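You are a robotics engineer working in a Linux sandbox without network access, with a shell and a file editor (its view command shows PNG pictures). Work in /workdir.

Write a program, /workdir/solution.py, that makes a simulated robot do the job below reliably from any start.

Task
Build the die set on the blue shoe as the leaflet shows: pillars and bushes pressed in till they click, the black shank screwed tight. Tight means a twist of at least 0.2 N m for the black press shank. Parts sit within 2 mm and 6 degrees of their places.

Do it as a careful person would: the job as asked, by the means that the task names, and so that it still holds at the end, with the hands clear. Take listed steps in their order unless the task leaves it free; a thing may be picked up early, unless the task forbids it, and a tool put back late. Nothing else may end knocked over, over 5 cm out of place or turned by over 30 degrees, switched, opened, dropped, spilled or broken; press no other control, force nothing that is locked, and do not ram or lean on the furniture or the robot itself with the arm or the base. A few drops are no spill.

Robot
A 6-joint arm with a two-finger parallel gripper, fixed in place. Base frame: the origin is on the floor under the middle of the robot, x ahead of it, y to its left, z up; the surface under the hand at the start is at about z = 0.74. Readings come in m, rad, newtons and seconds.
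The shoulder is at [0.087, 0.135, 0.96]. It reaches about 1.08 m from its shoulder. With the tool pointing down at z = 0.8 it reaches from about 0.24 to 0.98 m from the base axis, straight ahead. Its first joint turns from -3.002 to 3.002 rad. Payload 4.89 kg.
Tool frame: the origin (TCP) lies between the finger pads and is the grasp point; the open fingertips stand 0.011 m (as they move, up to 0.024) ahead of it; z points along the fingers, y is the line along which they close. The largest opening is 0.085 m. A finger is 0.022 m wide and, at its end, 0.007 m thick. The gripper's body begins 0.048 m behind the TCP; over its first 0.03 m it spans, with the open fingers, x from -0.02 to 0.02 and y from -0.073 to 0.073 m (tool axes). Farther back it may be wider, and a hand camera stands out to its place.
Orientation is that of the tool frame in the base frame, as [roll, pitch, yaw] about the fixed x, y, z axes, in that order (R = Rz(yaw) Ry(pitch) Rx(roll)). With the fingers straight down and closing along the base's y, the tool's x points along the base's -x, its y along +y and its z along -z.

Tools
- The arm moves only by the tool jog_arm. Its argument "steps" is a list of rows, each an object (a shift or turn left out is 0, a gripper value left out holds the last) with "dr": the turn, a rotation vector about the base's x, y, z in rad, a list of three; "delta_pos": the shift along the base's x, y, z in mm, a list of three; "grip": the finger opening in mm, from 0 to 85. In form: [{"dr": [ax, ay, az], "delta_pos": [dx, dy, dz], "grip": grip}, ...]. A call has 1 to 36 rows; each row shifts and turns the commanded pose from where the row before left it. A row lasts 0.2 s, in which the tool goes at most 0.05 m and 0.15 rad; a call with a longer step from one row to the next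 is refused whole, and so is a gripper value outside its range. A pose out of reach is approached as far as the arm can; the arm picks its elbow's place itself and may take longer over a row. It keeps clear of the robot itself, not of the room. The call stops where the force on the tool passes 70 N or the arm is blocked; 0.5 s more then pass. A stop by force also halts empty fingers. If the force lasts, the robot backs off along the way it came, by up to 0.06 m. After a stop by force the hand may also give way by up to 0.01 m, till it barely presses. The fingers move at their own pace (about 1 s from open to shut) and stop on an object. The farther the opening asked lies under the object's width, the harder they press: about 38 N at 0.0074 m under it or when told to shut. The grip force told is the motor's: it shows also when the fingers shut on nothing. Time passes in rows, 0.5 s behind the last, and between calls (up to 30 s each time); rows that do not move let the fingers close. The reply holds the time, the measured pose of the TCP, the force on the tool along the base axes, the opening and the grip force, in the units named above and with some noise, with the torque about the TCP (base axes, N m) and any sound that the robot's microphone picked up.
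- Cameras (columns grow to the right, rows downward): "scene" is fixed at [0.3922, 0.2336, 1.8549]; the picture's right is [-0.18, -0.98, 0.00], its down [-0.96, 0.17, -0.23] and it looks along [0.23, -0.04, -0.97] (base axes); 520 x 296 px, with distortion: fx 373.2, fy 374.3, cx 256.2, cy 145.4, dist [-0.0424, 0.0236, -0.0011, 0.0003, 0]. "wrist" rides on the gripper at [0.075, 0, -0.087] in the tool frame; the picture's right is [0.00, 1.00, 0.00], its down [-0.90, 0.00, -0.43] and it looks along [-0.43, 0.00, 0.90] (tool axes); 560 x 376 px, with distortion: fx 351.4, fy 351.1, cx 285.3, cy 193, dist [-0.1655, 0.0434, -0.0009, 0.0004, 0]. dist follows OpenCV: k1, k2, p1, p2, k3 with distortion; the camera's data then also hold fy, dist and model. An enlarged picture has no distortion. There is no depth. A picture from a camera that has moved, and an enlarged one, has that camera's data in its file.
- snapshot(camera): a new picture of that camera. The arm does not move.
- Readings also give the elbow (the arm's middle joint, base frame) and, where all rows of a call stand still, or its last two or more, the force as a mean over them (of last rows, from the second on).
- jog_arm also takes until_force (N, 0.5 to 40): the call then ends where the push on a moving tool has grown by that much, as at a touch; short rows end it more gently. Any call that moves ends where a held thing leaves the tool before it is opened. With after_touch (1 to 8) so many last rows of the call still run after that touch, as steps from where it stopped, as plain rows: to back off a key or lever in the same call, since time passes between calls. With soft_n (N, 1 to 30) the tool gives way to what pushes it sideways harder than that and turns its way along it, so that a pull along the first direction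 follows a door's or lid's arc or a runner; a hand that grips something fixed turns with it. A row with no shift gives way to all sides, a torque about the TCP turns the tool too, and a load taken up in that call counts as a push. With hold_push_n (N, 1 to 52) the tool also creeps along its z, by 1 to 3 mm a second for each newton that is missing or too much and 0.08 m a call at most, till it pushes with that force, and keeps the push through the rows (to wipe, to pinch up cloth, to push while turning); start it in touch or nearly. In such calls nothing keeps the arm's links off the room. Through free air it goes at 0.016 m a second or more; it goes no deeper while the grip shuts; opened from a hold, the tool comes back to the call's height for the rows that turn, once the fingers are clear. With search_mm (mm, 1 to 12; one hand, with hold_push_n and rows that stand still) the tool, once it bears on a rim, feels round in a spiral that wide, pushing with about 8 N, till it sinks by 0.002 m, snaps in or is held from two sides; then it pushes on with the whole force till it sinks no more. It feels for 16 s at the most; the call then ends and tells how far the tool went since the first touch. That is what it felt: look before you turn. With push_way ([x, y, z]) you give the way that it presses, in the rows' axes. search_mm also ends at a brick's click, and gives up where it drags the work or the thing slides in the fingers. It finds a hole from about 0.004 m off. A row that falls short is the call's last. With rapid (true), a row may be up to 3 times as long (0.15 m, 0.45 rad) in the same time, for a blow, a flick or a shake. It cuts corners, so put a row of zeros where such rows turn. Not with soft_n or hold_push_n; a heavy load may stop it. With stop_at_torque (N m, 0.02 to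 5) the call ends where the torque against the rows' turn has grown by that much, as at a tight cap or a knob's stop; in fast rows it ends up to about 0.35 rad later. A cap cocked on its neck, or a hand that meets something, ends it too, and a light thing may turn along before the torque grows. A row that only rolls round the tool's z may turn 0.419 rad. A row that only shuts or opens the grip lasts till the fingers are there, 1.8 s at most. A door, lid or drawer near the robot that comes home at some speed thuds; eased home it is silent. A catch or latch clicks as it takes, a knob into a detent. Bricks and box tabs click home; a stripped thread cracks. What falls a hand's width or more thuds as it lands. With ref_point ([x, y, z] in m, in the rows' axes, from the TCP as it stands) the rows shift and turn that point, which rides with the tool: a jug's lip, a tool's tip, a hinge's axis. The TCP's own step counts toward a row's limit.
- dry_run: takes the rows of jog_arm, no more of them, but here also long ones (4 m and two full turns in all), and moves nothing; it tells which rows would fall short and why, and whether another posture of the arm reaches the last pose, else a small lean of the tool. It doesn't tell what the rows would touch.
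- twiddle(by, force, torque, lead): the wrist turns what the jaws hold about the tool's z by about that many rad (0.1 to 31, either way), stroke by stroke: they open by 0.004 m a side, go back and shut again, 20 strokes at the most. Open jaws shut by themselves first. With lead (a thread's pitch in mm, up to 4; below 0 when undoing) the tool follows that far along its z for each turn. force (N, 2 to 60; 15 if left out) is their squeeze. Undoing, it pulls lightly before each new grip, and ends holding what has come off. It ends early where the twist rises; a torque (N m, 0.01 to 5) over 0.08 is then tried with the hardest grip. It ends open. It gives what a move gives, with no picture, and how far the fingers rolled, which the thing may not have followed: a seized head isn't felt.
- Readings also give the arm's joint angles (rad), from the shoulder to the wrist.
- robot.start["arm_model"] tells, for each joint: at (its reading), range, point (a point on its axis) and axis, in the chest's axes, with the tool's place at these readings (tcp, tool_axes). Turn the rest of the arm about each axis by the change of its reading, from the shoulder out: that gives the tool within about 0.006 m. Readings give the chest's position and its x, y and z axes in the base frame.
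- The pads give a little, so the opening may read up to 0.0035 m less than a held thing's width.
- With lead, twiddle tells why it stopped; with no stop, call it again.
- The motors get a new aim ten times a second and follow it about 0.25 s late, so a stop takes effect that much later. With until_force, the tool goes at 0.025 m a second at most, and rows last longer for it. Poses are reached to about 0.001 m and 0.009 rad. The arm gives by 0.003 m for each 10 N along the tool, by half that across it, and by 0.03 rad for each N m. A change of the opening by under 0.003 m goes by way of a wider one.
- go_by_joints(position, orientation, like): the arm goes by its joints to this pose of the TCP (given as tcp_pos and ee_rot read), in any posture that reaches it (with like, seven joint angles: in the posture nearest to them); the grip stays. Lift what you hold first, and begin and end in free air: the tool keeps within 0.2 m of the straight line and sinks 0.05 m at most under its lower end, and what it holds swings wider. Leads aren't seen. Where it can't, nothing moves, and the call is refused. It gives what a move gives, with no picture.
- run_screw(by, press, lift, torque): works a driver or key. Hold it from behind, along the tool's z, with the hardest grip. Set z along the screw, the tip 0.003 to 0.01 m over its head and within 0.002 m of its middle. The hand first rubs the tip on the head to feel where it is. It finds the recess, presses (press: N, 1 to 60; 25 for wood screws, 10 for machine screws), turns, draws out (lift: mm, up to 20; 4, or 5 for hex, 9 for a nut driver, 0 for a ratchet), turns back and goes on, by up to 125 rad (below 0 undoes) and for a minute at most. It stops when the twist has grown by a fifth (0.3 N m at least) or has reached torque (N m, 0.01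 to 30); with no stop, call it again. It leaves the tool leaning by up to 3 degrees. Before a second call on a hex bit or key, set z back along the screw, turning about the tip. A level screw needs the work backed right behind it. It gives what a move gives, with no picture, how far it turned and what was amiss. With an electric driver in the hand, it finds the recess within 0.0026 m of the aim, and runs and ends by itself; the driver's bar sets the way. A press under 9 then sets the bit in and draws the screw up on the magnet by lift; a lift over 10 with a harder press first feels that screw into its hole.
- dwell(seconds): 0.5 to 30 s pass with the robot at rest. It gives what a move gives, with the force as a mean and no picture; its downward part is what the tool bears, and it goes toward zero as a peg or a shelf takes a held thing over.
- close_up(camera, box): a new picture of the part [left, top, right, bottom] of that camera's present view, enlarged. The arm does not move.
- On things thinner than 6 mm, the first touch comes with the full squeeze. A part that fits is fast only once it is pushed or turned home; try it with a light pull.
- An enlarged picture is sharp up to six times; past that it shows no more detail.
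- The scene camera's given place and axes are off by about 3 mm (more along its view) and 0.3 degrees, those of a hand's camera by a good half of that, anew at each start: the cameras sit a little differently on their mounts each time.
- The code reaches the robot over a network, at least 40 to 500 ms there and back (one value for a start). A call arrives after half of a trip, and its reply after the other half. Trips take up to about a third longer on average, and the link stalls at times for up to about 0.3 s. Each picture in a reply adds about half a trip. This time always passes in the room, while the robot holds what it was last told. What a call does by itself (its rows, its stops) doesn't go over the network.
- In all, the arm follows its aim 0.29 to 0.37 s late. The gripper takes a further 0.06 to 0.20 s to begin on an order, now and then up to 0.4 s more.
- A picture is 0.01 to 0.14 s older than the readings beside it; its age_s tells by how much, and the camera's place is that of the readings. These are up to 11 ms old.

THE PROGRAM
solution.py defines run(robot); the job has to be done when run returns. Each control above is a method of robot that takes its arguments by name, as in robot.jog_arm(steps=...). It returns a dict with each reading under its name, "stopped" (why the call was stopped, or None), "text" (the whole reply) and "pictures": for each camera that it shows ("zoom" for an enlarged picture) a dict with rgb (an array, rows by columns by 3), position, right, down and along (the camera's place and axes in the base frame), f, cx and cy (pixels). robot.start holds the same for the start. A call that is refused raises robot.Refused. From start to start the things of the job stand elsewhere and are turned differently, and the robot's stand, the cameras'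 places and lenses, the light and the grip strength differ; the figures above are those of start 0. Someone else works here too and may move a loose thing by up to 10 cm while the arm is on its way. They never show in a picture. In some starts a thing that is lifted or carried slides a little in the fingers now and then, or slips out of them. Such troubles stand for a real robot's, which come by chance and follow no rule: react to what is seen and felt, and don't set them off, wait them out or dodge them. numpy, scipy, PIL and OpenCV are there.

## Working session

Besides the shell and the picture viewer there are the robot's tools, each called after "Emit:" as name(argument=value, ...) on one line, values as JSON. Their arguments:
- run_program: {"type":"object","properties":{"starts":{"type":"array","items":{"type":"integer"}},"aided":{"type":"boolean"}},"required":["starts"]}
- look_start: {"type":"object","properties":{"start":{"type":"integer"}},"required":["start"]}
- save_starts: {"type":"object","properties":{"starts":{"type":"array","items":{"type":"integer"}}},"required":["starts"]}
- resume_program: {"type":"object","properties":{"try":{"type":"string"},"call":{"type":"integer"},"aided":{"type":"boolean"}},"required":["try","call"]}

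Start 0 reads:
clock: 0.0
tcp_pos: [0.5719, 0.0339, 1.0181]
ee_rot: [3.141, 0.0, 3.142]
force: [-0.1, -0.5, 0.1]
moment: [0.0, -0.02, -0.01]
opening: 0.0853
grip_force: 0.1
joint angles: [-0.199, 0.056, 0.0, 1.838, 1.894, 1.571, -0.199]
elbow: [0.0833, 0.002, 1.3856]
chest position: [-0.0002, 0.0, 0.9603]
chest axes: [[1.0, 0.0, 0.0], [0.0, 1.0, 0.0], [0.0, 0.0, 1.0]]
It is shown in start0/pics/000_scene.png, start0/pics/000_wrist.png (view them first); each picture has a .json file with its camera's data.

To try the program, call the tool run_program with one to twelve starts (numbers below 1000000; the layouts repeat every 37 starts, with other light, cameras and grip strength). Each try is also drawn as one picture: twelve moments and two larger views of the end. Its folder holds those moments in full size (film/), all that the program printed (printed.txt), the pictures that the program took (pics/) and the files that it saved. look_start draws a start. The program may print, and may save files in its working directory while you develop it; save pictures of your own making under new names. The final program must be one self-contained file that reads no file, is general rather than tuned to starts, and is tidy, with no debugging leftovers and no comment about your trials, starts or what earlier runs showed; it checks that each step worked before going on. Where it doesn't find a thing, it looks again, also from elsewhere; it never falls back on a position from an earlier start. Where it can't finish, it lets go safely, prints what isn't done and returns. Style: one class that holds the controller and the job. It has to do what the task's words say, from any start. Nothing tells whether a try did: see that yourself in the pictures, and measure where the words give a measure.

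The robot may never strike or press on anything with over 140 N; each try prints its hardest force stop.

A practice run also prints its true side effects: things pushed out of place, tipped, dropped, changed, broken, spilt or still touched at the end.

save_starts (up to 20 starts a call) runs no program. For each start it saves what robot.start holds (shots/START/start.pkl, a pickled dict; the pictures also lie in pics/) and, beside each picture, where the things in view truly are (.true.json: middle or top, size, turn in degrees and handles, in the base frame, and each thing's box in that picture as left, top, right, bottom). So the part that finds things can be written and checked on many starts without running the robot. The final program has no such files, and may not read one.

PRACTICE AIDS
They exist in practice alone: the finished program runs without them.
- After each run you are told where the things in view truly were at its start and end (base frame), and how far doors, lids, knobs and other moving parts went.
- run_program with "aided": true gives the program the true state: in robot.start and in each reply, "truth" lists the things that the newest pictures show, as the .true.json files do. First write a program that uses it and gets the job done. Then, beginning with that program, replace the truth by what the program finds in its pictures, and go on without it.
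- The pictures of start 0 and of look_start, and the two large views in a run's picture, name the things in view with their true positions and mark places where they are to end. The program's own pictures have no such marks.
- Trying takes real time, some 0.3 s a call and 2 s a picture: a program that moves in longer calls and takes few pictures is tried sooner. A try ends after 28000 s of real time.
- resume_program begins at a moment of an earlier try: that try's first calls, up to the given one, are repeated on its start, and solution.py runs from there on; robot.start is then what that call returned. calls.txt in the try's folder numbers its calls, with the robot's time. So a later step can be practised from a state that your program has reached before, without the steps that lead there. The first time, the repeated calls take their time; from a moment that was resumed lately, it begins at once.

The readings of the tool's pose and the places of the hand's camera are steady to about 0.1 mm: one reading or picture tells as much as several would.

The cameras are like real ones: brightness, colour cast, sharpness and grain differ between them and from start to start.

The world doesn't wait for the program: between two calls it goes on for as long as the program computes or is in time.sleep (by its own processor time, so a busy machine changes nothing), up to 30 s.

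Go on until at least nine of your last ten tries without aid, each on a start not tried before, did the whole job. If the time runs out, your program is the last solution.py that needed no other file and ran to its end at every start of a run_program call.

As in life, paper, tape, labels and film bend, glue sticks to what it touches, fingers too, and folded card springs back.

```bash
cd /workdir; ls -laR . | head -50; cat start0/pics/*.json
```

```text
.:
total 16
drwxr-xr-x  4 agent agent 4096 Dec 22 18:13 .
drwxr-xr-x 22 root  root  4096 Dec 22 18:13 ..
drwxr-xr-x  2 agent agent 4096 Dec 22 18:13 pics
drwxr-xr-x  3 agent agent 4096 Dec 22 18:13 start0

./pics:
total 8
drwxr-xr-x 2 agent agent 4096 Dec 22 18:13 .
drwxr-xr-x 4 agent agent 4096 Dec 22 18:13 ..

./start0:
total 12
drwxr-xr-x 3 agent agent 4096 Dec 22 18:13 .
drwxr-xr-x 4 agent agent 4096 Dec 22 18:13 ..
drwxr-xr-x 2 agent agent 4096 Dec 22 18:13 pics

./start0/pics:
total 520
drwxr-xr-x 2 agent agent   4096 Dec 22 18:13 .
drwxr-xr-x 3 agent agent   4096 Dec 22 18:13 ..
-rw-r--r-- 1 agent agent    277 Jan  1  1970 000_scene.json
-rw-r--r-- 1 agent agent 238241 Jan  1  1970 000_scene.png
-rw-r--r-- 1 agent agent    275 Jan  1  1970 000_wrist.json
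-rw-r--r-- 1 agent agent 273896 Jan  1  1970 000_wrist.png
{"position": [0.3922, 0.2336, 1.8549], "right": [-0.1757, -0.9844, 0.0], "down": [-0.957, 0.1708, -0.2345], "along": [0.2308, -0.0412, -0.9721], "f": 373.2, "cx": 256.2, "cy": 145.4, "fy": 374.3, "dist": [-0.0424, 0.0236, -0.0011, 0.0003, 0], "model": "radial", "age_s": 0.039}{"position": [0.4969, 0.0335, 1.1054], "right": [0.0008, 1.0, -0.0007], "down": [0.9028, -0.0004, 0.4301], "along": [0.4301, -0.001, -0.9028], "f": 351.4, "cx": 285.3, "cy": 193.0, "fy": 351.1, "dist": [-0.1655, 0.0434, -0.0009, 0.0004, 0], "model": "radial", "age_s": 0.016}
```

View /workdir/start0/pics/000_scene.png

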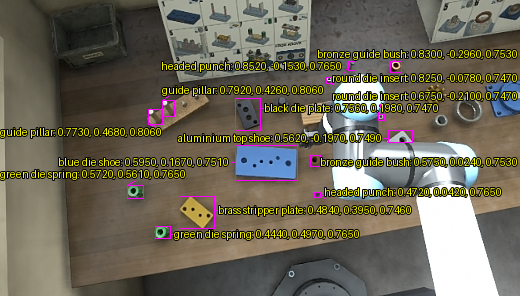

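View /workdir/start0/pics/000_wrist.png

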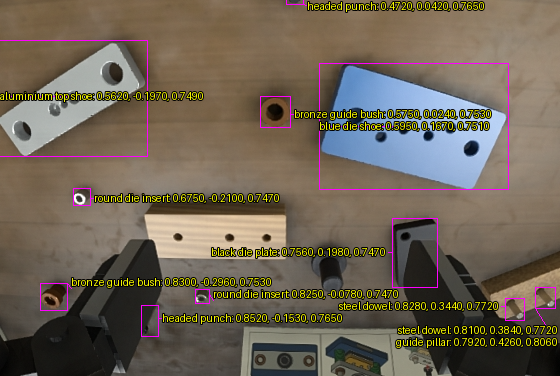

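Emit:
save_starts(starts=[0,1,2,3,4,5,6,7,8,9,10,11,12,13,14,15,16,17,18,19])

```text
shots/0: start.pkl, pics/000_scene.true.json, pics/000_wrist.true.json
shots/1: start.pkl, pics/000_scene.true.json, pics/000_wrist.true.json
shots/2: start.pkl, pics/000_scene.true.json, pics/000_wrist.true.json
shots/3: start.pkl, pics/000_scene.true.json, pics/000_wrist.true.json
shots/4: start.pkl, pics/000_scene.true.json, pics/000_wrist.true.json
shots/5: start.pkl, pics/000_scene.true.json, pics/000_wrist.true.json
shots/6: start.pkl, pics/000_scene.true.json, pics/000_wrist.true.json
shots/7: start.pkl, pics/000_scene.true.json, pics/000_wrist.true.json
shots/8: start.pkl, pics/000_scene.true.json, pics/000_wrist.true.json
shots/9: start.pkl, pics/000_scene.true.json, pics/000_wrist.true.json
shots/10: start.pkl, pics/000_scene.true.json, pics/000_wrist.true.json
shots/11: start.pkl, pics/000_scene.true.json, pics/000_wrist.true.json
shots/12: start.pkl, pics/000_scene.true.json, pics/000_wrist.true.json
shots/13: start.pkl, pics/000_scene.true.json, pics/000_wrist.true.json
shots/14: start.pkl, pics/000_scene.true.json, pics/000_wrist.true.json
shots/15: start.pkl, pics/000_scene.true.json, pics/000_wrist.true.json
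shots/16: start.pkl, pics/000_scene.true.json, pics/000_wrist.true.json
shots/17: start.pkl, pics/000_scene.true.json, pics/000_wrist.true.json
shots/18: start.pkl, pics/000_scene.true.json, pics/000_wrist.true.json
shots/19: start.pkl, pics/000_scene.true.json, pics/000_wrist.true.json
```

```bash
cd /workdir; ls -R shots | head -30; cat shots/0/pics/*.true.json; nproc; free -g; python3 -V; pip list 2>/dev/null
```

```text
shots:
0
1
10
11
12
13
14
15
16
17
18
19
2
3
4
5
6
7
8
9

shots/0:
pics
start.pkl

shots/0/pics:
000_scene.json
000_scene.png
000_scene.true.json
{"time_s": 0.0, "things": [{"name": "blue die shoe", "centre": [0.595, 0.167, 0.751], "size": [0.18, 0.09, 0.022], "yaw": -104.0, "tilt": 0, "foot_top_z": [0.74, 0.762], "box": [235, 145, 297, 180]}, {"name": "steel dowel", "centre": [0.81, 0.384, 0.772], "size": [0.01, 0.01, 0.044], "yaw": -66.0, "tilt": 0, "foot_top_z": [0.75, 0.794]}, {"name": "steel dowel", "centre": [0.828, 0.344, 0.772], "size": [0.01, 0.01, 0.044], "yaw": -66.0, "tilt": 0, "foot_top_z": [0.75, 0.794]}, {"name": "black die plate", "centre": [0.756, 0.198, 0.747], "size": [0.09, 0.05, 0.014], "yaw": 11.0, "tilt": 0, "foot_top_z": [0.74, 0.754], "box": [235, 98, 260, 130]}, {"name": "brass stripper plate", "centre": [0.484, 0.395, 0.746], "size": [0.09, 0.05, 0.012], "yaw": 42.0, "tilt": 0, "foot_top_z": [0.74, 0.752], "box": [179, 196, 214, 228]}, {"name": "aluminium top shoe", "centre": [0.562, -0.197, 0.749], "size": [0.172, 0.05, 0.018], "yaw": 115.0, "tilt": 0, "foot_top_z": [0.74, 0.758], "box": [388, 130, 412, 142]}, {"name": "round die insert", "centre": [0.825, -0.078, 0.747], "size": [0.016, 0.016, 0.014], "yaw": -104.0, "tilt": 0, "foot_top_z": [0.74, 0.754], "box": [326, 77, 331, 83]}, {"name": "green die spring", "centre":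 [0.444, 0.497, 0.765], "size": [0.031, 0.031, 0.05], "yaw": -54.0, "tilt": 0, "foot_top_z": [0.74, 0.79], "box": [155, 226, 170, 238]}, {"name": "headed punch", "centre": [0.472, 0.042, 0.765], "size": [0.013, 0.013, 0.05], "yaw": 124.0, "tilt": 0, "foot_top_z": [0.74, 0.79], "box": [314, 192, 320, 197]}, {"name": "round die insert", "centre": [0.675, -0.21, 0.747], "size": [0.016, 0.016, 0.014], "yaw": -166.0, "tilt": 0, "foot_top_z": [0.74, 0.754], "box": [378, 114, 384, 120]}, {"name": "green die spring", "centre": [0.572, 0.561, 0.765], "size": [0.031, 0.031, 0.05], "yaw": -50.0, "tilt": 0, "foot_top_z": [0.74, 0.79], "box": [127, 185, 143, 198]}, {"name": "headed punch", "centre": [0.852, -0.153, 0.765], "size": [0.013, 0.013, 0.05], "yaw": -177.0, "tilt": 0, "foot_top_z": [0.74, 0.79], "box": [348, 61, 355, 70]}, {"name": "guide pillar", "centre": [0.773, 0.468, 0.806], "size": [0.016, 0.016, 0.112], "yaw": -66.0, "tilt": 0, "foot_top_z": [0.75, 0.862], "box": [148, 109, 162, 124]}, {"name": "guide pillar", "centre": [0.792, 0.426, 0.806], "size": [0.016, 0.016, 0.112], "yaw": -66.0, "tilt": 0, "foot_top_z": [0.75, 0.862], "box": [162, 100, 174, 116]}, {"name": "bronze guide bush", "centre": [0.575, 0.024, 0.753], "size": [0.028, 0.028, 0.026], "yaw": 80.0, "tilt": 0, "foot_top_z": [0.74, 0.766], "box": [310, 155, 320, 166]}, {"name": "bronze guide bush", "centre": [0.83, -0.296, 0.753], "size": [0.028, 0.028, 0.026], "yaw": 168.0, "tilt": 0, "foot_top_z": [0.74, 0.766], "box": [390, 61, 401, 72]}]}{"time_s": 0.0, "things": [{"name": "blue die shoe", "centre": [0.595, 0.167, 0.751], "size": [0.18, 0.09, 0.022], "yaw": -104.0, "tilt": 0, "foot_top_z": [0.74, 0.762], "box": [319, 63, 508, 189]}, {"name": "steel dowel", "centre": [0.81, 0.384, 0.772], "size": [0.01,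 0.01, 0.044], "yaw": -66.0, "tilt": 0, "foot_top_z": [0.75, 0.794], "box": [535, 287, 555, 308]}, {"name": "steel dowel", "centre": [0.828, 0.344, 0.772], "size": [0.01, 0.01, 0.044], "yaw": -66.0, "tilt": 0, "foot_top_z": [0.75, 0.794], "box": [505, 298, 524, 320]}, {"name": "black die plate", "centre": [0.756, 0.198, 0.747], "size": [0.09, 0.05, 0.014], "yaw": 11.0, "tilt": 0, "foot_top_z": [0.74, 0.754], "box": [392, 218, 437, 287]}, {"name": "brass stripper plate", "centre": [0.484, 0.395, 0.746], "size": [0.09, 0.05, 0.012], "yaw": 42.0, "tilt": 0, "foot_top_z": [0.74, 0.752]}, {"name": "aluminium top shoe", "centre": [0.562, -0.197, 0.749], "size": [0.172, 0.05, 0.018], "yaw": 115.0, "tilt": 0, "foot_top_z": [0.74, 0.758], "box": [-3, 40, 147, 156]}, {"name": "round die insert", "centre": [0.825, -0.078, 0.747], "size": [0.016, 0.016, 0.014], "yaw": -104.0, "tilt": 0, "foot_top_z": [0.74, 0.754], "box": [195, 289, 209, 303]}, {"name": "green die spring", "centre": [0.444, 0.497, 0.765], "size": [0.031, 0.031, 0.05], "yaw": -54.0, "tilt": 0, "foot_top_z": [0.74, 0.79]}, {"name": "headed punch", "centre": [0.472, 0.042, 0.765], "size": [0.013, 0.013, 0.05], "yaw": 124.0, "tilt": 0, "foot_top_z": [0.74, 0.79], "box": [286, -14, 303, 4]}, {"name": "round die insert", "centre": [0.675, -0.21, 0.747], "size": [0.016, 0.016, 0.014], "yaw": -166.0, "tilt": 0, "foot_top_z": [0.74, 0.754], "box": [73, 188, 90, 205]}, {"name": "green die spring", "centre": [0.572, 0.561, 0.765], "size": [0.031, 0.031, 0.05], "yaw": -50.0, "tilt": 0, "foot_top_z": [0.74, 0.79]}, {"name": "headed punch", "centre": [0.852, -0.153, 0.765], "size": [0.013, 0.013, 0.05], "yaw": -177.0, "tilt": 0, "foot_top_z": [0.74, 0.79], "box": [141, 305, 158, 336]}, {"name": "guide pillar", "centre": [0.773, 0.468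, 0.806], "size": [0.016, 0.016, 0.112], "yaw": -66.0, "tilt": 0, "foot_top_z": [0.75, 0.862]}, {"name": "guide pillar", "centre": [0.792, 0.426, 0.806], "size": [0.016, 0.016, 0.112], "yaw": -66.0, "tilt": 0, "foot_top_z": [0.75, 0.862], "box": [564, 273, 581, 296]}, {"name": "bronze guide bush", "centre": [0.575, 0.024, 0.753], "size": [0.028, 0.028, 0.026], "yaw": 80.0, "tilt": 0, "foot_top_z": [0.74, 0.766], "box": [260, 96, 290, 127]}, {"name": "bronze guide bush", "centre": [0.83, -0.296, 0.753], "size": [0.028, 0.028, 0.026], "yaw": 168.0, "tilt": 0, "foot_top_z": [0.74, 0.766], "box": [40, 283, 67, 310]}]}2
               total        used        free      shared  buff/cache   available
Mem:               3           0           3           0           0           3
Swap:              0           0           0
Python 3.13.15
```

```bash
cd /workdir; python3 -c "
import pickle,numpy as np,cv2,scipy,PIL
print(np.__version__,cv2.__version__,scipy.__version__)
s=pickle.load(open('shots/0/start.pkl','rb'))
for k,v in s.items():
    if k=='pictures':
        for c,p in v.items(): print(c,{a:(b if a!='rgb' else b.shape) for a,b in p.items()})
    else: print(k,v)
ims=[]
for i in range(20):
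    s=pickle.load(open(f'shots/{i}/start.pkl','rb'))
    ims.append(s['pictures']['scene']['rgb'])
    print(i,s['tcp_pos'],s['ee_rot'],s['pictures']['scene']['position'],s['pictures']['scene']['f'],s['pictures']['scene']['rgb'].shape,s['pictures']['wrist']['rgb'].shape,s['pictures']['wrist']['f'],s['chest_position'] if 'chest_position' in s else '')
"

```

```text
2.3.5 4.12.0 1.16.1
stopped None
text clock: 0.0
tcp_pos: [0.5719, 0.0339, 1.0181]
ee_rot: [3.141, 0.0, 3.142]
force: [-0.1, -0.5, 0.1]
moment: [0.0, -0.02, -0.01]
opening: 0.0853
grip_force: 0.1
joint angles: [-0.199, 0.056, 0.0, 1.838, 1.894, 1.571, -0.199]
elbow: [0.0833, 0.002, 1.3856]
chest position: [-0.0002, 0.0, 0.9603]
chest axes: [[1.0, 0.0, 0.0], [0.0, 1.0, 0.0], [0.0, 0.0, 1.0]]
clock 0.0
tcp_pos [0.5719, 0.0339, 1.0181]
ee_rot [3.141, 0.0, 3.142]
force [-0.1, -0.5, 0.1]
moment [0.0, -0.02, -0.01]
opening 0.0853
grip_force 0.1
joint angles [-0.199, 0.056, 0.0, 1.838, 1.894, 1.571, -0.199]
elbow [0.0833, 0.002, 1.3856]
chest position [-0.0002, 0.0, 0.9603]
chest axes [[1.0, 0.0, 0.0], [0.0, 1.0, 0.0], [0.0, 0.0, 1.0]]
scene {'position': array([0.3922, 0.2336, 1.8549]), 'right': array([-0.1757, -0.9844,  0.    ]), 'down': array([-0.957 ,  0.1708, -0.2345]), 'along': array([ 0.2308, -0.0412, -0.9721]), 'f': 373.2, 'cx': 256.2, 'cy': 145.4, 'fy': 374.3, 'dist': array([-0.0424,  0.0236, -0.0011,  0.0003,  0.    ]), 'model': 'radial', 'age_s': 0.039, 'rgb': (296, 520, 3)}
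wrist {'position': array([0.4969, 0.0335, 1.1054]), 'right': array([ 8.e-04,  1.e+00, -7.e-04]), 'down': array([ 9.028e-01, -4.000e-04,  4.301e-01]), 'along': array([ 0.4301, -0.001 , -0.9028]), 'f': 351.4, 'cx': 285.3, 'cy': 193.0, 'fy': 351.1, 'dist': array([-0.1655,  0.0434, -0.0009,  0.0004,  0.    ]), 'model': 'radial', 'age_s': 0.016, 'rgb': (376, 560, 3)}
arm_model {'at': [-0.19844, 0.05533, 0.0, 1.83853, 1.89386, 1.5708, -0.19844], 'range': [[-2.96706, 2.96706], [-1.65806, 1.95477], [0.0, 0.0], [0.03491, 2.86234], [-1.15192, 4.76475], [-2.96706, 2.96706], [-3.05433, 3.05433]], 'point': [[0.06, 0.0, 0.0], [0.0872, 0.1353, 0.0], [0.0872, 0.1353, 0.0], [0.0844, 0.0022, 0.4244], [0.4488, -0.071, 0.2999], [0.4739, 0.0535, 0.2999], [0.5719, 0.0338, 0.1999]], 'axis': [[0.0, 0.0, 1.0], [0.1971, 0.9804, 0.0], [0.0, 0.0, 0.0], [0.1971, 0.9804, 0.0], [-0.1971, -0.9804, 0.0], [-0.9804, 0.1971, 0.0], [0.0, 0.0, -1.0]], 'slides': [False, False, False, False, False, False, False], 'tcp': [0.5719, 0.0338, 0.0579], 'tool_axes': [[-1.0, 0.0, 0.0], [0.0, 1.0, 0.0], [0.0, 0.0, -1.0]]}
0 [0.5719, 0.0339, 1.0181] [3.141, 0.0, 3.142] [0.3922 0.2336 1.8549] 373.2 (296, 520, 3) (376, 560, 3) 351.4 
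1 [0.5604, -0.1917, 1.0145] [-3.141, 0.0, -3.141] [ 0.5264 -0.5495  1.7214] 290.2 (296, 520, 3) (376, 560, 3) 351.4 
2 [0.4172, -0.1906, 1.0012] [-3.14, -0.002, 3.142] [ 0.3491 -0.5003  1.698 ] 322.5 (296, 520, 3) (376, 560, 3) 351.4 
3 [0.5412, 0.1457, 1.0198] [3.14, 0.0, 3.142] [ 0.5434 -0.6222  1.4768] 279.1 (296, 520, 3) (376, 560, 3) 351.4 
4 [0.57, 0.1847, 0.9839] [3.142, 0.0, -3.141] [ 0.1498 -0.6617  1.4968] 300.2 (296, 520, 3) (376, 560, 3) 351.4 
5 [0.4176, -0.1379, 1.0327] [-3.142, 0.0, -3.142] [ 0.3089 -0.6451  1.5509] 276.1 (296, 520, 3) (376, 560, 3) 351.4 
6 [0.4712, -0.4357, 1.0899] [-3.141, 0.0, 3.141] [ 0.3863 -0.1452  1.8506] 357.0 (296, 520, 3) (376, 560, 3) 351.4 
7 [0.5955, 0.1173, 1.0965] [3.141, 0.0, 3.14] [ 0.1602 -0.5621  1.4488] 380.4 (296, 520, 3) (376, 560, 3) 351.4 
8 [0.3488, -0.3966, 1.0091] [-3.142, 0.0, -3.141] [ 0.3712 -0.8875  1.8351] 348.1 (296, 520, 3) (376, 560, 3) 351.4 
9 [0.5494, 0.1101, 0.9849] [-3.142, 0.0, -3.141] [ 0.4668 -0.0512  1.8141] 272.0 (296, 520, 3) (376, 560, 3) 351.4 
10 [0.544, -0.1779, 1.0889] [-3.141, 0.0, -3.141] [ 0.1948 -0.7642  1.4385] 371.3 (296, 520, 3) (376, 560, 3) 351.4 
11 [0.5678, 0.2469, 1.0521] [-3.142, 0.0, 3.14] [ 0.5216 -0.9739  1.4107] 283.1 (296, 520, 3) (376, 560, 3) 351.4 
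12 [0.5599, 0.026, 1.0226] [3.141, 0.0, 3.142] [ 0.2128 -0.8003  1.4424] 367.8 (296, 520, 3) (376, 560, 3) 351.4 
13 [0.6029, -0.0452, 1.0215] [-3.141, 0.0, 3.142] [ 0.2672 -0.6697  1.4842] 305.2 (296, 520, 3) (376, 560, 3) 351.4 
14 [0.4571, -0.3249, 1.0404] [-3.141, 0.0, 3.142] [ 0.3755 -0.5815  1.7214] 308.0 (296, 520, 3) (376, 560, 3) 351.4 
15 [0.4331, -0.2127, 1.0125] [-3.14, -0.002, 3.14] [ 0.4401 -0.8646  1.5351] 301.2 (296, 520, 3) (376, 560, 3) 351.4 
16 [0.3321, -0.3988, 1.0046] [3.142, 0.0, 3.141] [ 0.2118 -0.3805  1.7191] 293.9 (296, 520, 3) (376, 560, 3) 351.4 
17 [0.586, -0.1895, 1.0278] [-3.142, 0.0, -3.142] [ 0.0641 -0.9116  1.5582] 380.9 (296, 520, 3) (376, 560, 3) 351.4 
18 [0.4874, 0.3595, 1.0093] [3.141, 0.0, -3.141] [ 0.3303 -0.4606  1.7475] 326.5 (296, 520, 3) (376, 560, 3) 351.4 
19 [0.6024, -0.1598, 1.0851] [3.142, 0.0, -3.141] [-0.0082 -0.9987  1.5741] 380.9 (296, 520, 3) (376, 560, 3) 351.4 
```

```bash
cd /workdir; mkdir -p v; python3 -c "
import pickle,numpy as np,cv2
for c in ['scene','wrist']:
  ims=[]
  for i in range(20):
    s=pickle.load(open(f'shots/{i}/start.pkl','rb'))
    im=s['pictures'][c]['rgb'][:,:,::-1].copy()
    cv2.putText(im,str(i),(5,20),0,0.7,(0,0,255),2)
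    ims.append(im)
  for k in range(2):
    a=ims[k*9:k*9+9]
    cv2.imwrite(f'v/{c}{k}.png',np.vstack([np.hstack(a[r*3:r*3+3]) for r in range(3)]))
"

```

```text
(no output)
```

View /workdir/v/scene0.png

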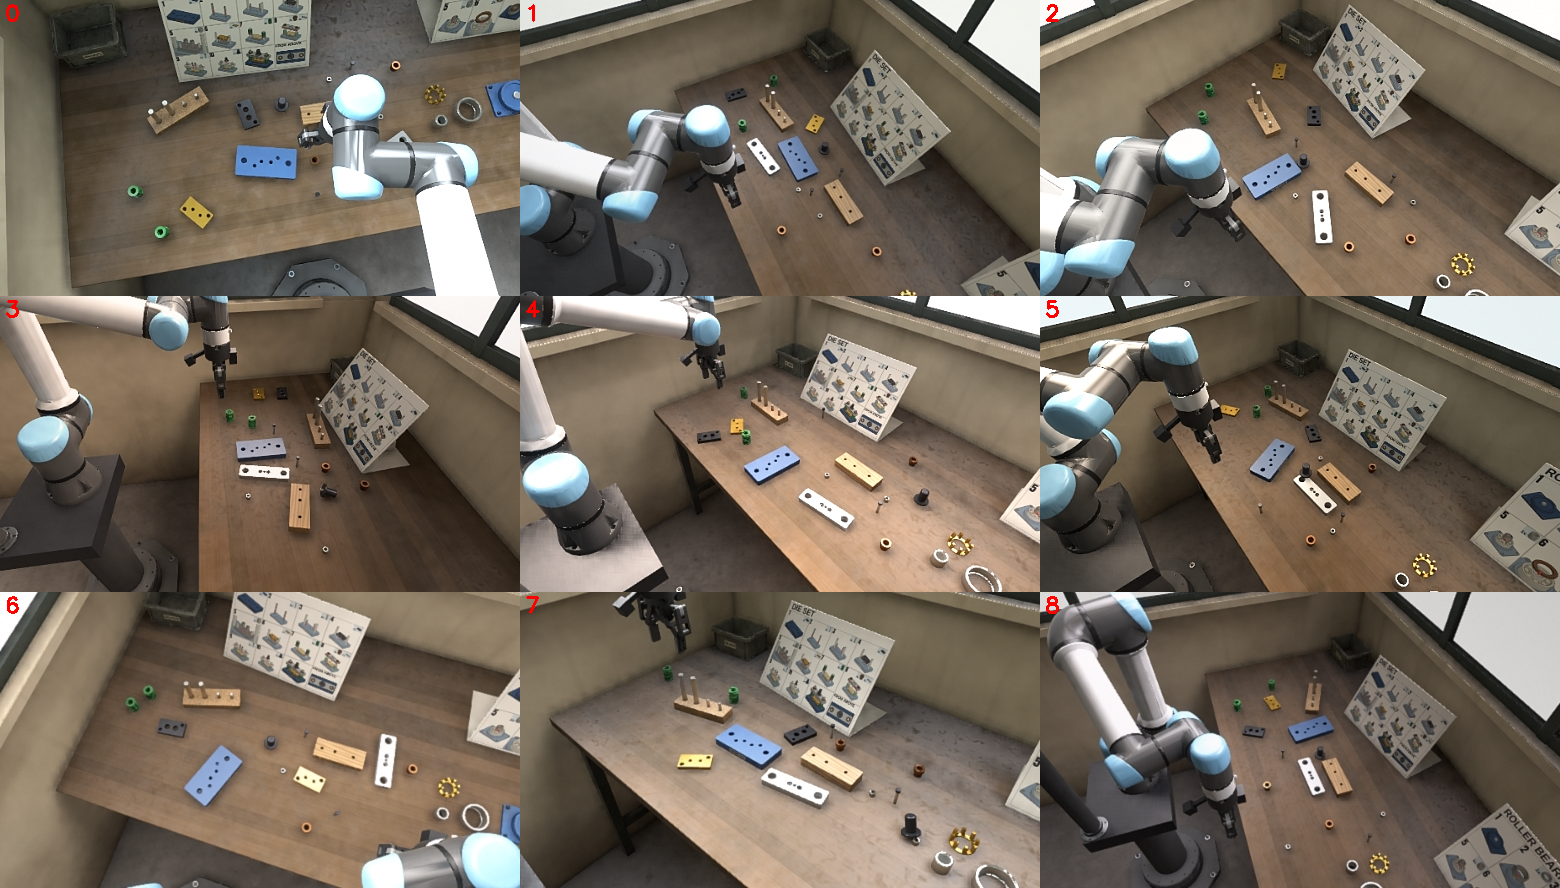

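View /workdir/v/wrist0.png

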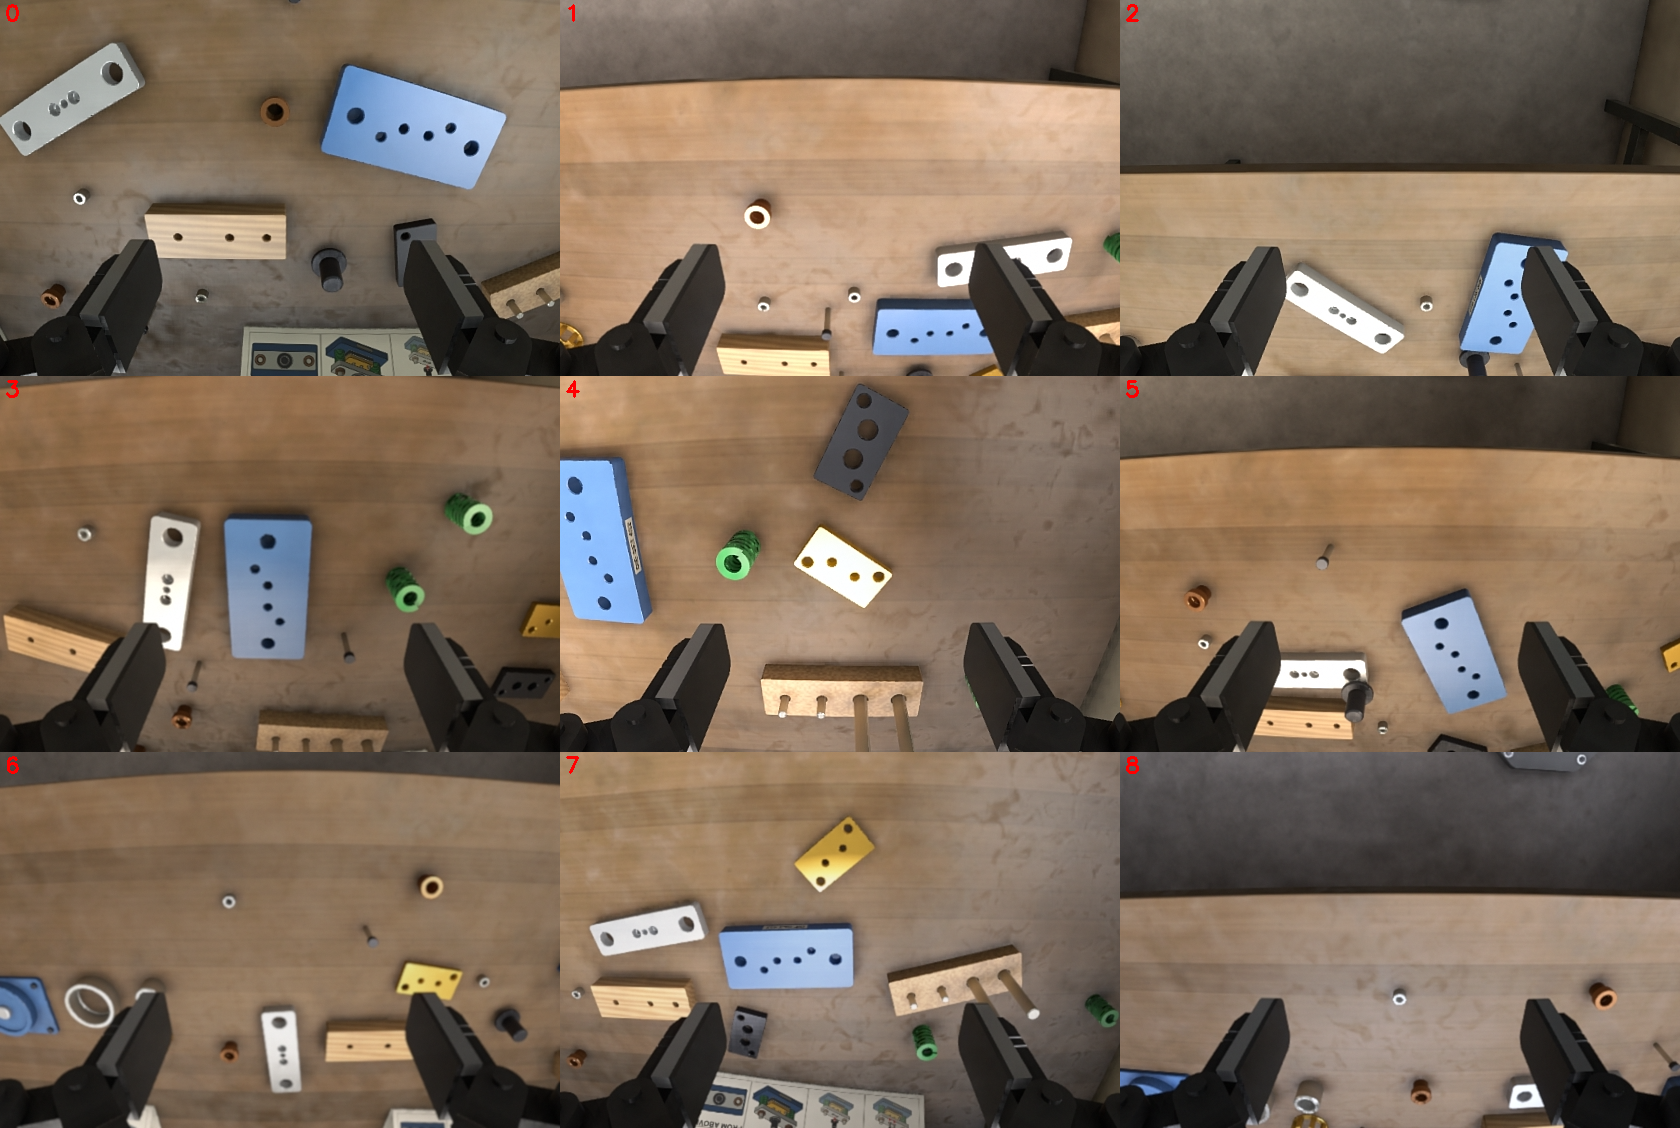

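```bash
cd /workdir; cat > solution.py <<'E'
import numpy as np
def run(robot):
    print(robot.start.keys())
    print(robot.start.get('truth'))
    for box in ([240,5,385,150],[255,10,325,70],[305,20,380,85],[240,45,320,115],[290,65,370,145]):
        r=robot.close_up(camera='scene',box=box)
        print(r['text'], {k:(v if k!='rgb' else v.shape) for k,v in r['pictures']['zoom'].items()})
E
python3 - <<'E'
import json,glob,collections
for i in (0,3,4,7):
  for c in ('scene','wrist'):
    t=json.load(open(f'/workdir/shots/{i}/pics/000_{c}.true.json'))
    print(i,c,[x['name'] for x in t['things']])
E
```

```text
0 scene ['blue die shoe', 'steel dowel', 'steel dowel', 'black die plate', 'brass stripper plate', 'aluminium top shoe', 'round die insert', 'green die spring', 'headed punch', 'round die insert', 'green die spring', 'headed punch', 'guide pillar', 'guide pillar', 'bronze guide bush', 'bronze guide bush']
0 wrist ['blue die shoe', 'steel dowel', 'steel dowel', 'black die plate', 'brass stripper plate', 'aluminium top shoe', 'round die insert', 'green die spring', 'headed punch', 'round die insert', 'green die spring', 'headed punch', 'guide pillar', 'guide pillar', 'bronze guide bush', 'bronze guide bush']
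3 scene ['blue die shoe', 'steel dowel', 'steel dowel', 'black die plate', 'brass stripper plate', 'aluminium top shoe', 'round die insert', 'green die spring', 'headed punch', 'round die insert', 'green die spring', 'headed punch', 'guide pillar', 'guide pillar', 'bronze guide bush', 'bronze guide bush']
3 wrist ['blue die shoe', 'steel dowel', 'steel dowel', 'black die plate', 'brass stripper plate', 'aluminium top shoe', 'round die insert', 'green die spring', 'headed punch', 'round die insert', 'green die spring', 'headed punch', 'guide pillar', 'guide pillar', 'bronze guide bush', 'bronze guide bush']
4 scene ['blue die shoe', 'steel dowel', 'steel dowel', 'black die plate', 'brass stripper plate', 'aluminium top shoe', 'round die insert', 'green die spring', 'headed punch', 'round die insert', 'green die spring', 'headed punch', 'guide pillar', 'guide pillar', 'bronze guide bush', 'bronze guide bush']
4 wrist ['blue die shoe', 'steel dowel', 'steel dowel', 'black die plate', 'brass stripper plate', 'aluminium top shoe', 'round die insert', 'green die spring', 'headed punch', 'round die insert', 'green die spring', 'headed punch', 'guide pillar', 'guide pillar', 'bronze guide bush', 'bronze guide bush']
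7 scene ['blue die shoe', 'steel dowel', 'steel dowel', 'black die plate', 'brass stripper plate', 'aluminium top shoe', 'round die insert', 'green die spring', 'headed punch', 'round die insert', 'green die spring', 'headed punch', 'guide pillar', 'guide pillar', 'bronze guide bush', 'bronze guide bush']
7 wrist ['blue die shoe', 'steel dowel', 'steel dowel', 'black die plate', 'brass stripper plate', 'aluminium top shoe', 'round die insert', 'green die spring', 'headed punch', 'round die insert', 'green die spring', 'headed punch', 'guide pillar', 'guide pillar', 'bronze guide bush', 'bronze guide bush']
```

Emit:
run_program(starts=[7], aided=true)

```text
start 7: the program ran to its end; ended at 1 s after 5 calls; force stops 0; side effects: none; picture: runs/002_start7/film.png
truly, at the start (base frame, m): blue die shoe middle [0.744, 0.039, 0.751], turned -88.0 degrees; steel dowel middle [0.787, 0.254, 0.772], turned -76.0 degrees; steel dowel middle [0.798, 0.212, 0.772], turned -76.0 degrees; black die plate middle [0.885, -0.04, 0.747], turned -17.0 degrees; brass stripper plate middle [0.603, 0.104, 0.746], turned 130.0 degrees; aluminium top shoe middle [0.702, -0.162, 0.749], turned 100.0 degrees; round die insert middle [0.815, -0.323, 0.747], turned -169.0 degrees; green die spring middle [0.887, 0.242, 0.765], turned 81.0 degrees; headed punch middle [0.939, -0.116, 0.765], turned 7.0 degrees; round die insert middle [0.75, -0.468, 0.747], turned 61.0 degrees; green die spring middle [0.836, 0.532, 0.765], turned 63.0 degrees; headed punch middle [0.827, -0.378, 0.765], turned -83.0 degrees; guide pillar middle [0.764, 0.344, 0.806], turned -76.0 degrees; guide pillar middle [0.776, 0.299, 0.806], turned -76.0 degrees; bronze guide bush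 middle [0.958, -0.379, 0.753], turned -113.0 degrees; bronze guide bush middle [0.913, -0.162, 0.753], turned 97.0 degrees
truly, at the end (base frame, m): blue die shoe middle [0.744, 0.039, 0.751], turned -88.0 degrees; steel dowel middle [0.787, 0.254, 0.772], turned -76.0 degrees; steel dowel middle [0.798, 0.212, 0.772], turned -76.0 degrees; black die plate middle [0.885, -0.04, 0.747], turned -17.0 degrees; brass stripper plate middle [0.603, 0.104, 0.746], turned 130.0 degrees; aluminium top shoe middle [0.702, -0.162, 0.749], turned 100.0 degrees; round die insert middle [0.815, -0.323, 0.747], turned -169.0 degrees; green die spring middle [0.887, 0.242, 0.765], turned 81.0 degrees; headed punch middle [0.939, -0.116, 0.765], turned 7.0 degrees; round die insert middle [0.75, -0.468, 0.747], turned 61.0 degrees; green die spring middle [0.836, 0.532, 0.765], turned 63.0 degrees; headed punch middle [0.827, -0.378, 0.765], turned -83.0 degrees; guide pillar middle [0.764, 0.344, 0.806], turned -76.0 degrees; guide pillar middle [0.776, 0.299, 0.806], turned -76.0 degrees; bronze guide bush middle [0.958, -0.379, 0.753], turned -113.0 degrees; bronze guide bush middle [0.913, -0.162, 0.753], turned 97.0 degrees
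, 0.747], 'size': [0.016, 0.016, 0.014], 'yaw': 61.0, 'tilt': 0, 'foot_top_z': [0.74, 0.754]}, {'name': 'green die spring', 'centre': [0.836, 0.532, 0.765], 'size': [0.031, 0.031, 0.05], 'yaw': 63.0, 'tilt': 0, 'foot_top_z': [0.74, 0.79]}, {'name': 'headed punch', 'centre': [0.827, -0.378, 0.765], 'size': [0.013, 0.013, 0.05], 'yaw': -83.0, 'tilt': 0, 'foot_top_z': [0.74, 0.79]}, {'name': 'guide pillar', 'centre': [0.764, 0.344, 0.806], 'size': [0.016, 0.016, 0.112], 'yaw': -76.0, 'tilt': 0, 'foot_top_z': [0.75, 0.862]}, {'name': 'guide pillar', 'centre': [0.776, 0.299, 0.806], 'size': [0.016, 0.016, 0.112], 'yaw': -76.0, 'tilt': 0, 'foot_top_z': [0.75, 0.862]}, {'name': 'bronze guide bush', 'centre': [0.958, -0.379, 0.753], 'size': [0.028, 0.028, 0.026], 'yaw': -113.0, 'tilt': 0, 'foot_top_z': [0.74, 0.766]}, {'name': 'bronze guide bush', 'centre': [0.913, -0.162, 0.753], 'size': [0.028, 0.028, 0.026], 'yaw': 97.0, 'tilt': 0, 'foot_top_z': [0.74, 0.766]}]
2.03 times; it has an f, cx and cy of its own {'position': array([ 0.1602, -0.5621,  1.4488]), 'right': array([ 0.6484, -0.7613,  0.    ]), 'down': array([-0.4772, -0.4064, -0.7792]), 'along': array([ 0.5932,  0.5053, -0.6268]), 'f': 770.9, 'cx': 144.9, 'cy': 285.7, 'age_s': 0.022, 'rgb': (295, 520, 3)}
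4.89 times; it has an f, cx and cy of its own {'position': array([ 0.1602, -0.5621,  1.4488]), 'right': array([ 0.6484, -0.7613,  0.    ]), 'down': array([-0.4772, -0.4064, -0.7792]), 'along': array([ 0.5932,  0.5053, -0.6268]), 'f': 1860.0, 'cx': 93.9, 'cy': 663.3, 'age_s': 0.021, 'rgb': (295, 520, 3)}
4.50 times; it has an f, cx and cy of its own {'position': array([ 0.1602, -0.5621,  1.4488]), 'right': array([ 0.6484, -0.7613,  0.    ]), 'down': array([-0.4772, -0.4064, -0.7792]), 'along': array([ 0.5932,  0.5053, -0.6268]), 'f': 1713.0, 'cx': -130.9, 'cy': 566.8, 'age_s': 0.031, 'rgb': (295, 520, 3)}
4.21 times; it has an f, cx and cy of its own {'position': array([ 0.1602, -0.5621,  1.4488]), 'right': array([ 0.6484, -0.7613,  0.    ]), 'down': array([-0.4772, -0.4064, -0.7792]), 'along': array([ 0.5932,  0.5053, -0.6268]), 'f': 1602.5, 'cx': 159.3, 'cy': 422.8, 'age_s': 0.051, 'rgb': (295, 520, 3)}
3.69 times; it has an f, cx and cy of its own {'position': array([ 0.1602, -0.5621,  1.4488]), 'right': array([ 0.6484, -0.7613,  0.    ]), 'down': array([-0.4772, -0.4064, -0.7792]), 'along': array([ 0.5932,  0.5053, -0.6268]), 'f': 1401.8, 'cx': -13.1, 'cy': 296.4, 'age_s': 0.048, 'rgb': (295, 520, 3)}
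```

```bash
cd /workdir; ls -R runs; cat runs/002_start7/calls.txt; python3 -c "
import cv2,glob,numpy as np
f=sorted(glob.glob('runs/002_start7/pics/*zoom*.png'));print(f)
ims=[cv2.resize(cv2.imread(x),None,fx=1.8,fy=1.8,interpolation=cv2.INTER_CUBIC) for x in f]
cv2.imwrite('v/a.png',np.vstack([np.hstack(ims[1:3]),np.hstack(ims[3:5])]))
"
```

```text
runs:
002_start7

runs/002_start7:
calls.txt
film
film.png
pics
printed.txt
solution.py

runs/002_start7/film:
00_0s.png
01_0s.png
02_0s.png
03_0s.png
04_0s.png
05_0s.png
06_1s.png
07_1s.png
08_1s.png
09_1s.png
10_1s.png
11_1s.png

runs/002_start7/pics:
000_scene.json
000_scene.png
000_wrist.json
000_wrist.png
001_zoom.json
001_zoom.png
002_zoom.json
002_zoom.png
003_zoom.json
003_zoom.png
004_zoom.json
004_zoom.png
005_zoom.json
005_zoom.png
1 0.1 s close_up
2 0.3 s close_up
3 0.5 s close_up
4 0.7 s close_up
5 1.0 s close_up
['runs/002_start7/pics/001_zoom.png', 'runs/002_start7/pics/002_zoom.png', 'runs/002_start7/pics/003_zoom.png', 'runs/002_start7/pics/004_zoom.png', 'runs/002_start7/pics/005_zoom.png']
```

View /workdir/v/a.png

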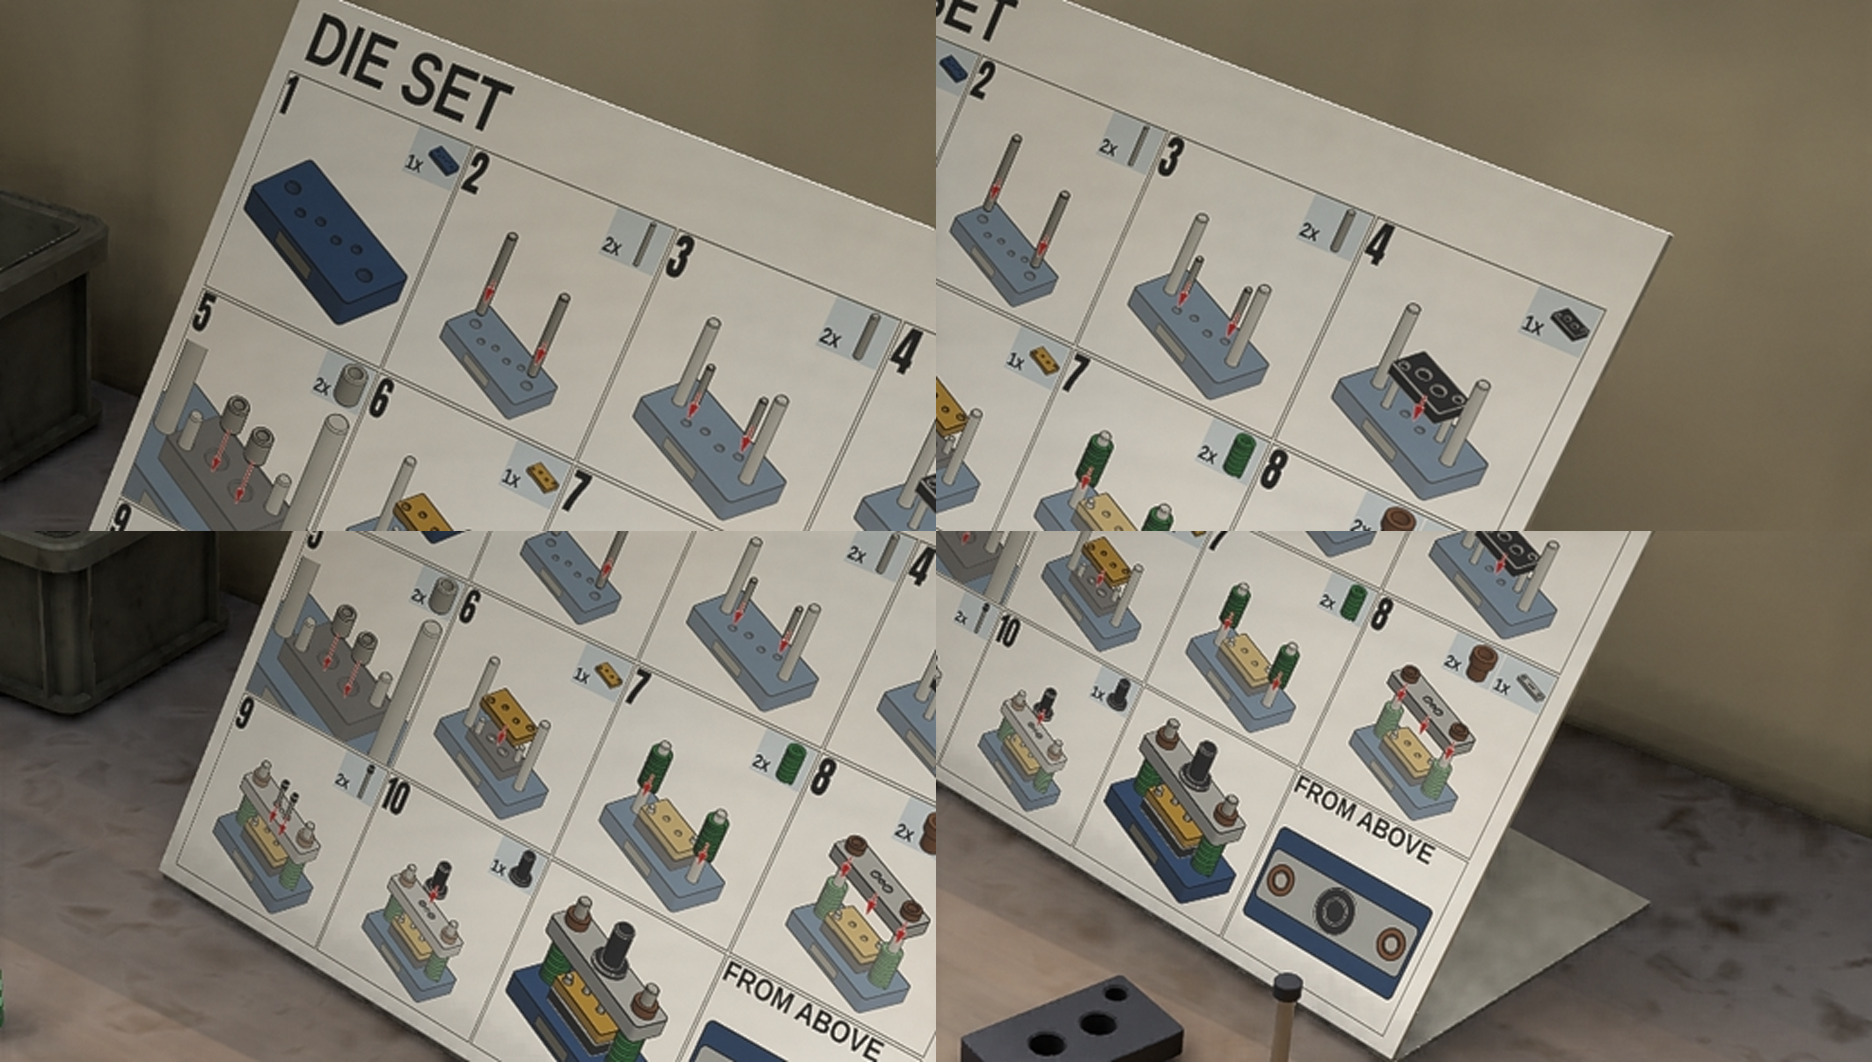

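View /workdir/runs/002_start7/film.png

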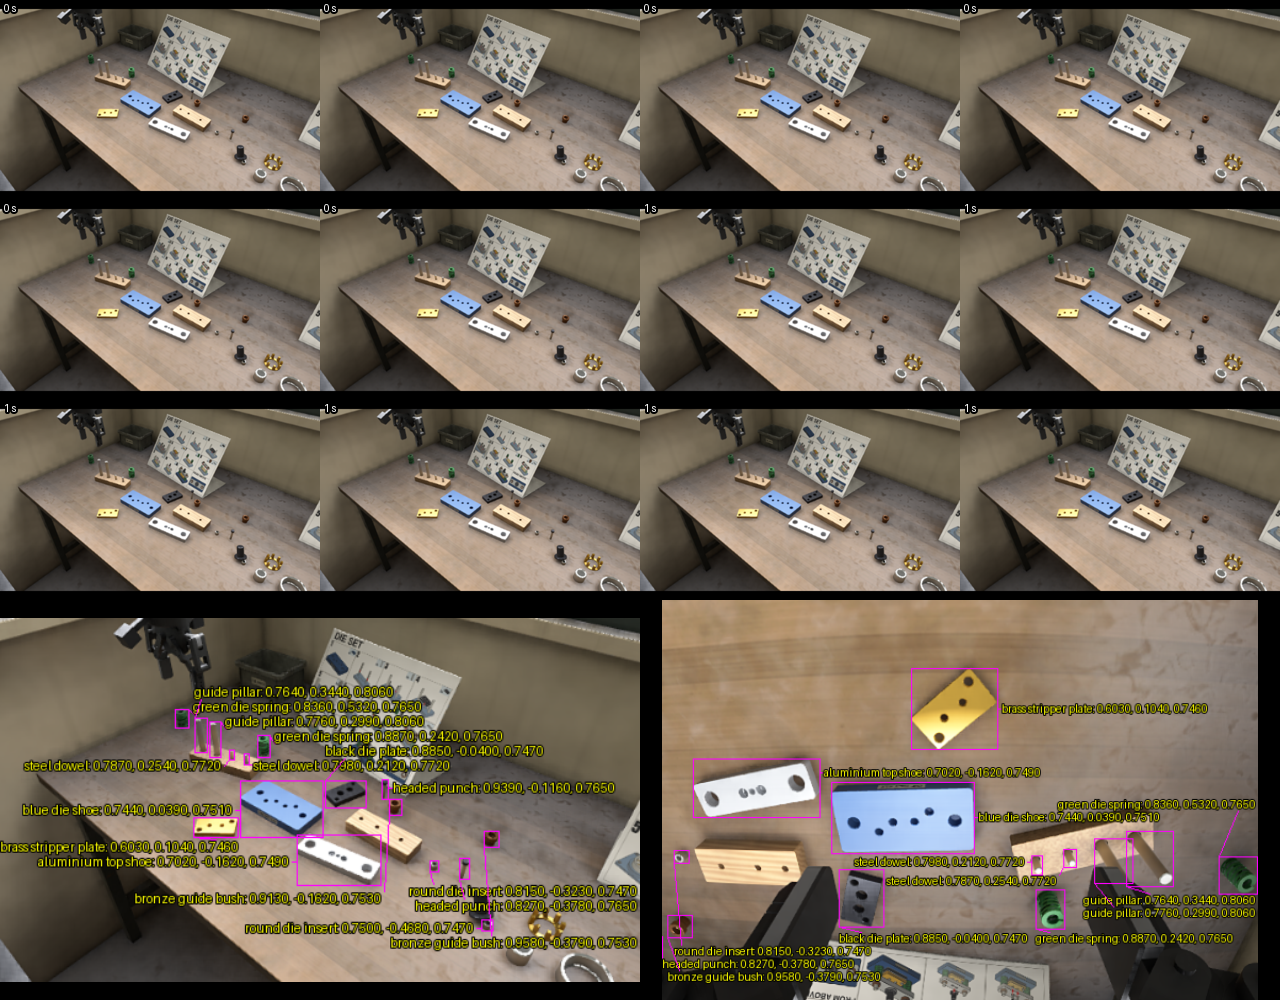

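```bash
cd /workdir; cat > lib0.py <<'E'
import numpy as np, cv2, pickle
from scipy.spatial.transform import Rotation as Rot
def Rof(rpy): return Rot.from_euler('xyz',rpy).as_matrix()
def down(yaw,pitch=0):
    # yaw 0: camera on the robot's side
    return (Rot.from_euler('z',yaw)*Rot.from_euler('y',-pitch)).as_matrix()@np.diag([-1.,1,-1])
class B:
    def __init__(s,robot):
        s.r=robot; s.last=robot.start
        s.p=np.array(s.last['tcp_pos']); s.R=Rof(s.last['ee_rot'])
    def move(s,p,R=None,grip=None,step=0.045,**kw):
        R=s.R if R is None else R
        d=np.array(p)-s.p; w=Rot.from_matrix(R@s.R.T).as_rotvec()
        n=max(1,int(np.ceil(max(np.linalg.norm(d)/step,np.linalg.norm(w)/0.14))))
        row={'delta_pos':list(d/n*1000),'dr':list(w/n)}
        if grip is not None: row['grip']=grip
        s.last=s.r.jog_arm(steps=[row]*n+[{}],**kw)
        s.p=np.array(p,float); s.R=R
        return s.last
    def cam_at(s,target,dist,R):
        c=np.array([0.075,0,-0.087]); a=np.array([-0.43,0,0.903])
        return np.array(target)-R@(c+a*dist)
E
cat lib0.py > solution.py; cat >> solution.py <<'E'
def run(robot):
    b=B(robot)
    T={}
    for t in robot.start['truth']: T.setdefault(t['name'],[]).append(t)
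    R=down(0,0.5)
    r=b.move([0.72,0.15,1.03],R); print(r['text']); print(r['pictures'].keys())
    r=robot.snapshot(camera='wrist')
    for x in (120,225,330):
      for y in (20,90,160,230):
        robot.close_up(camera='wrist',box=[x,y,x+112,y+75])
E
```

```text
(no output)
```

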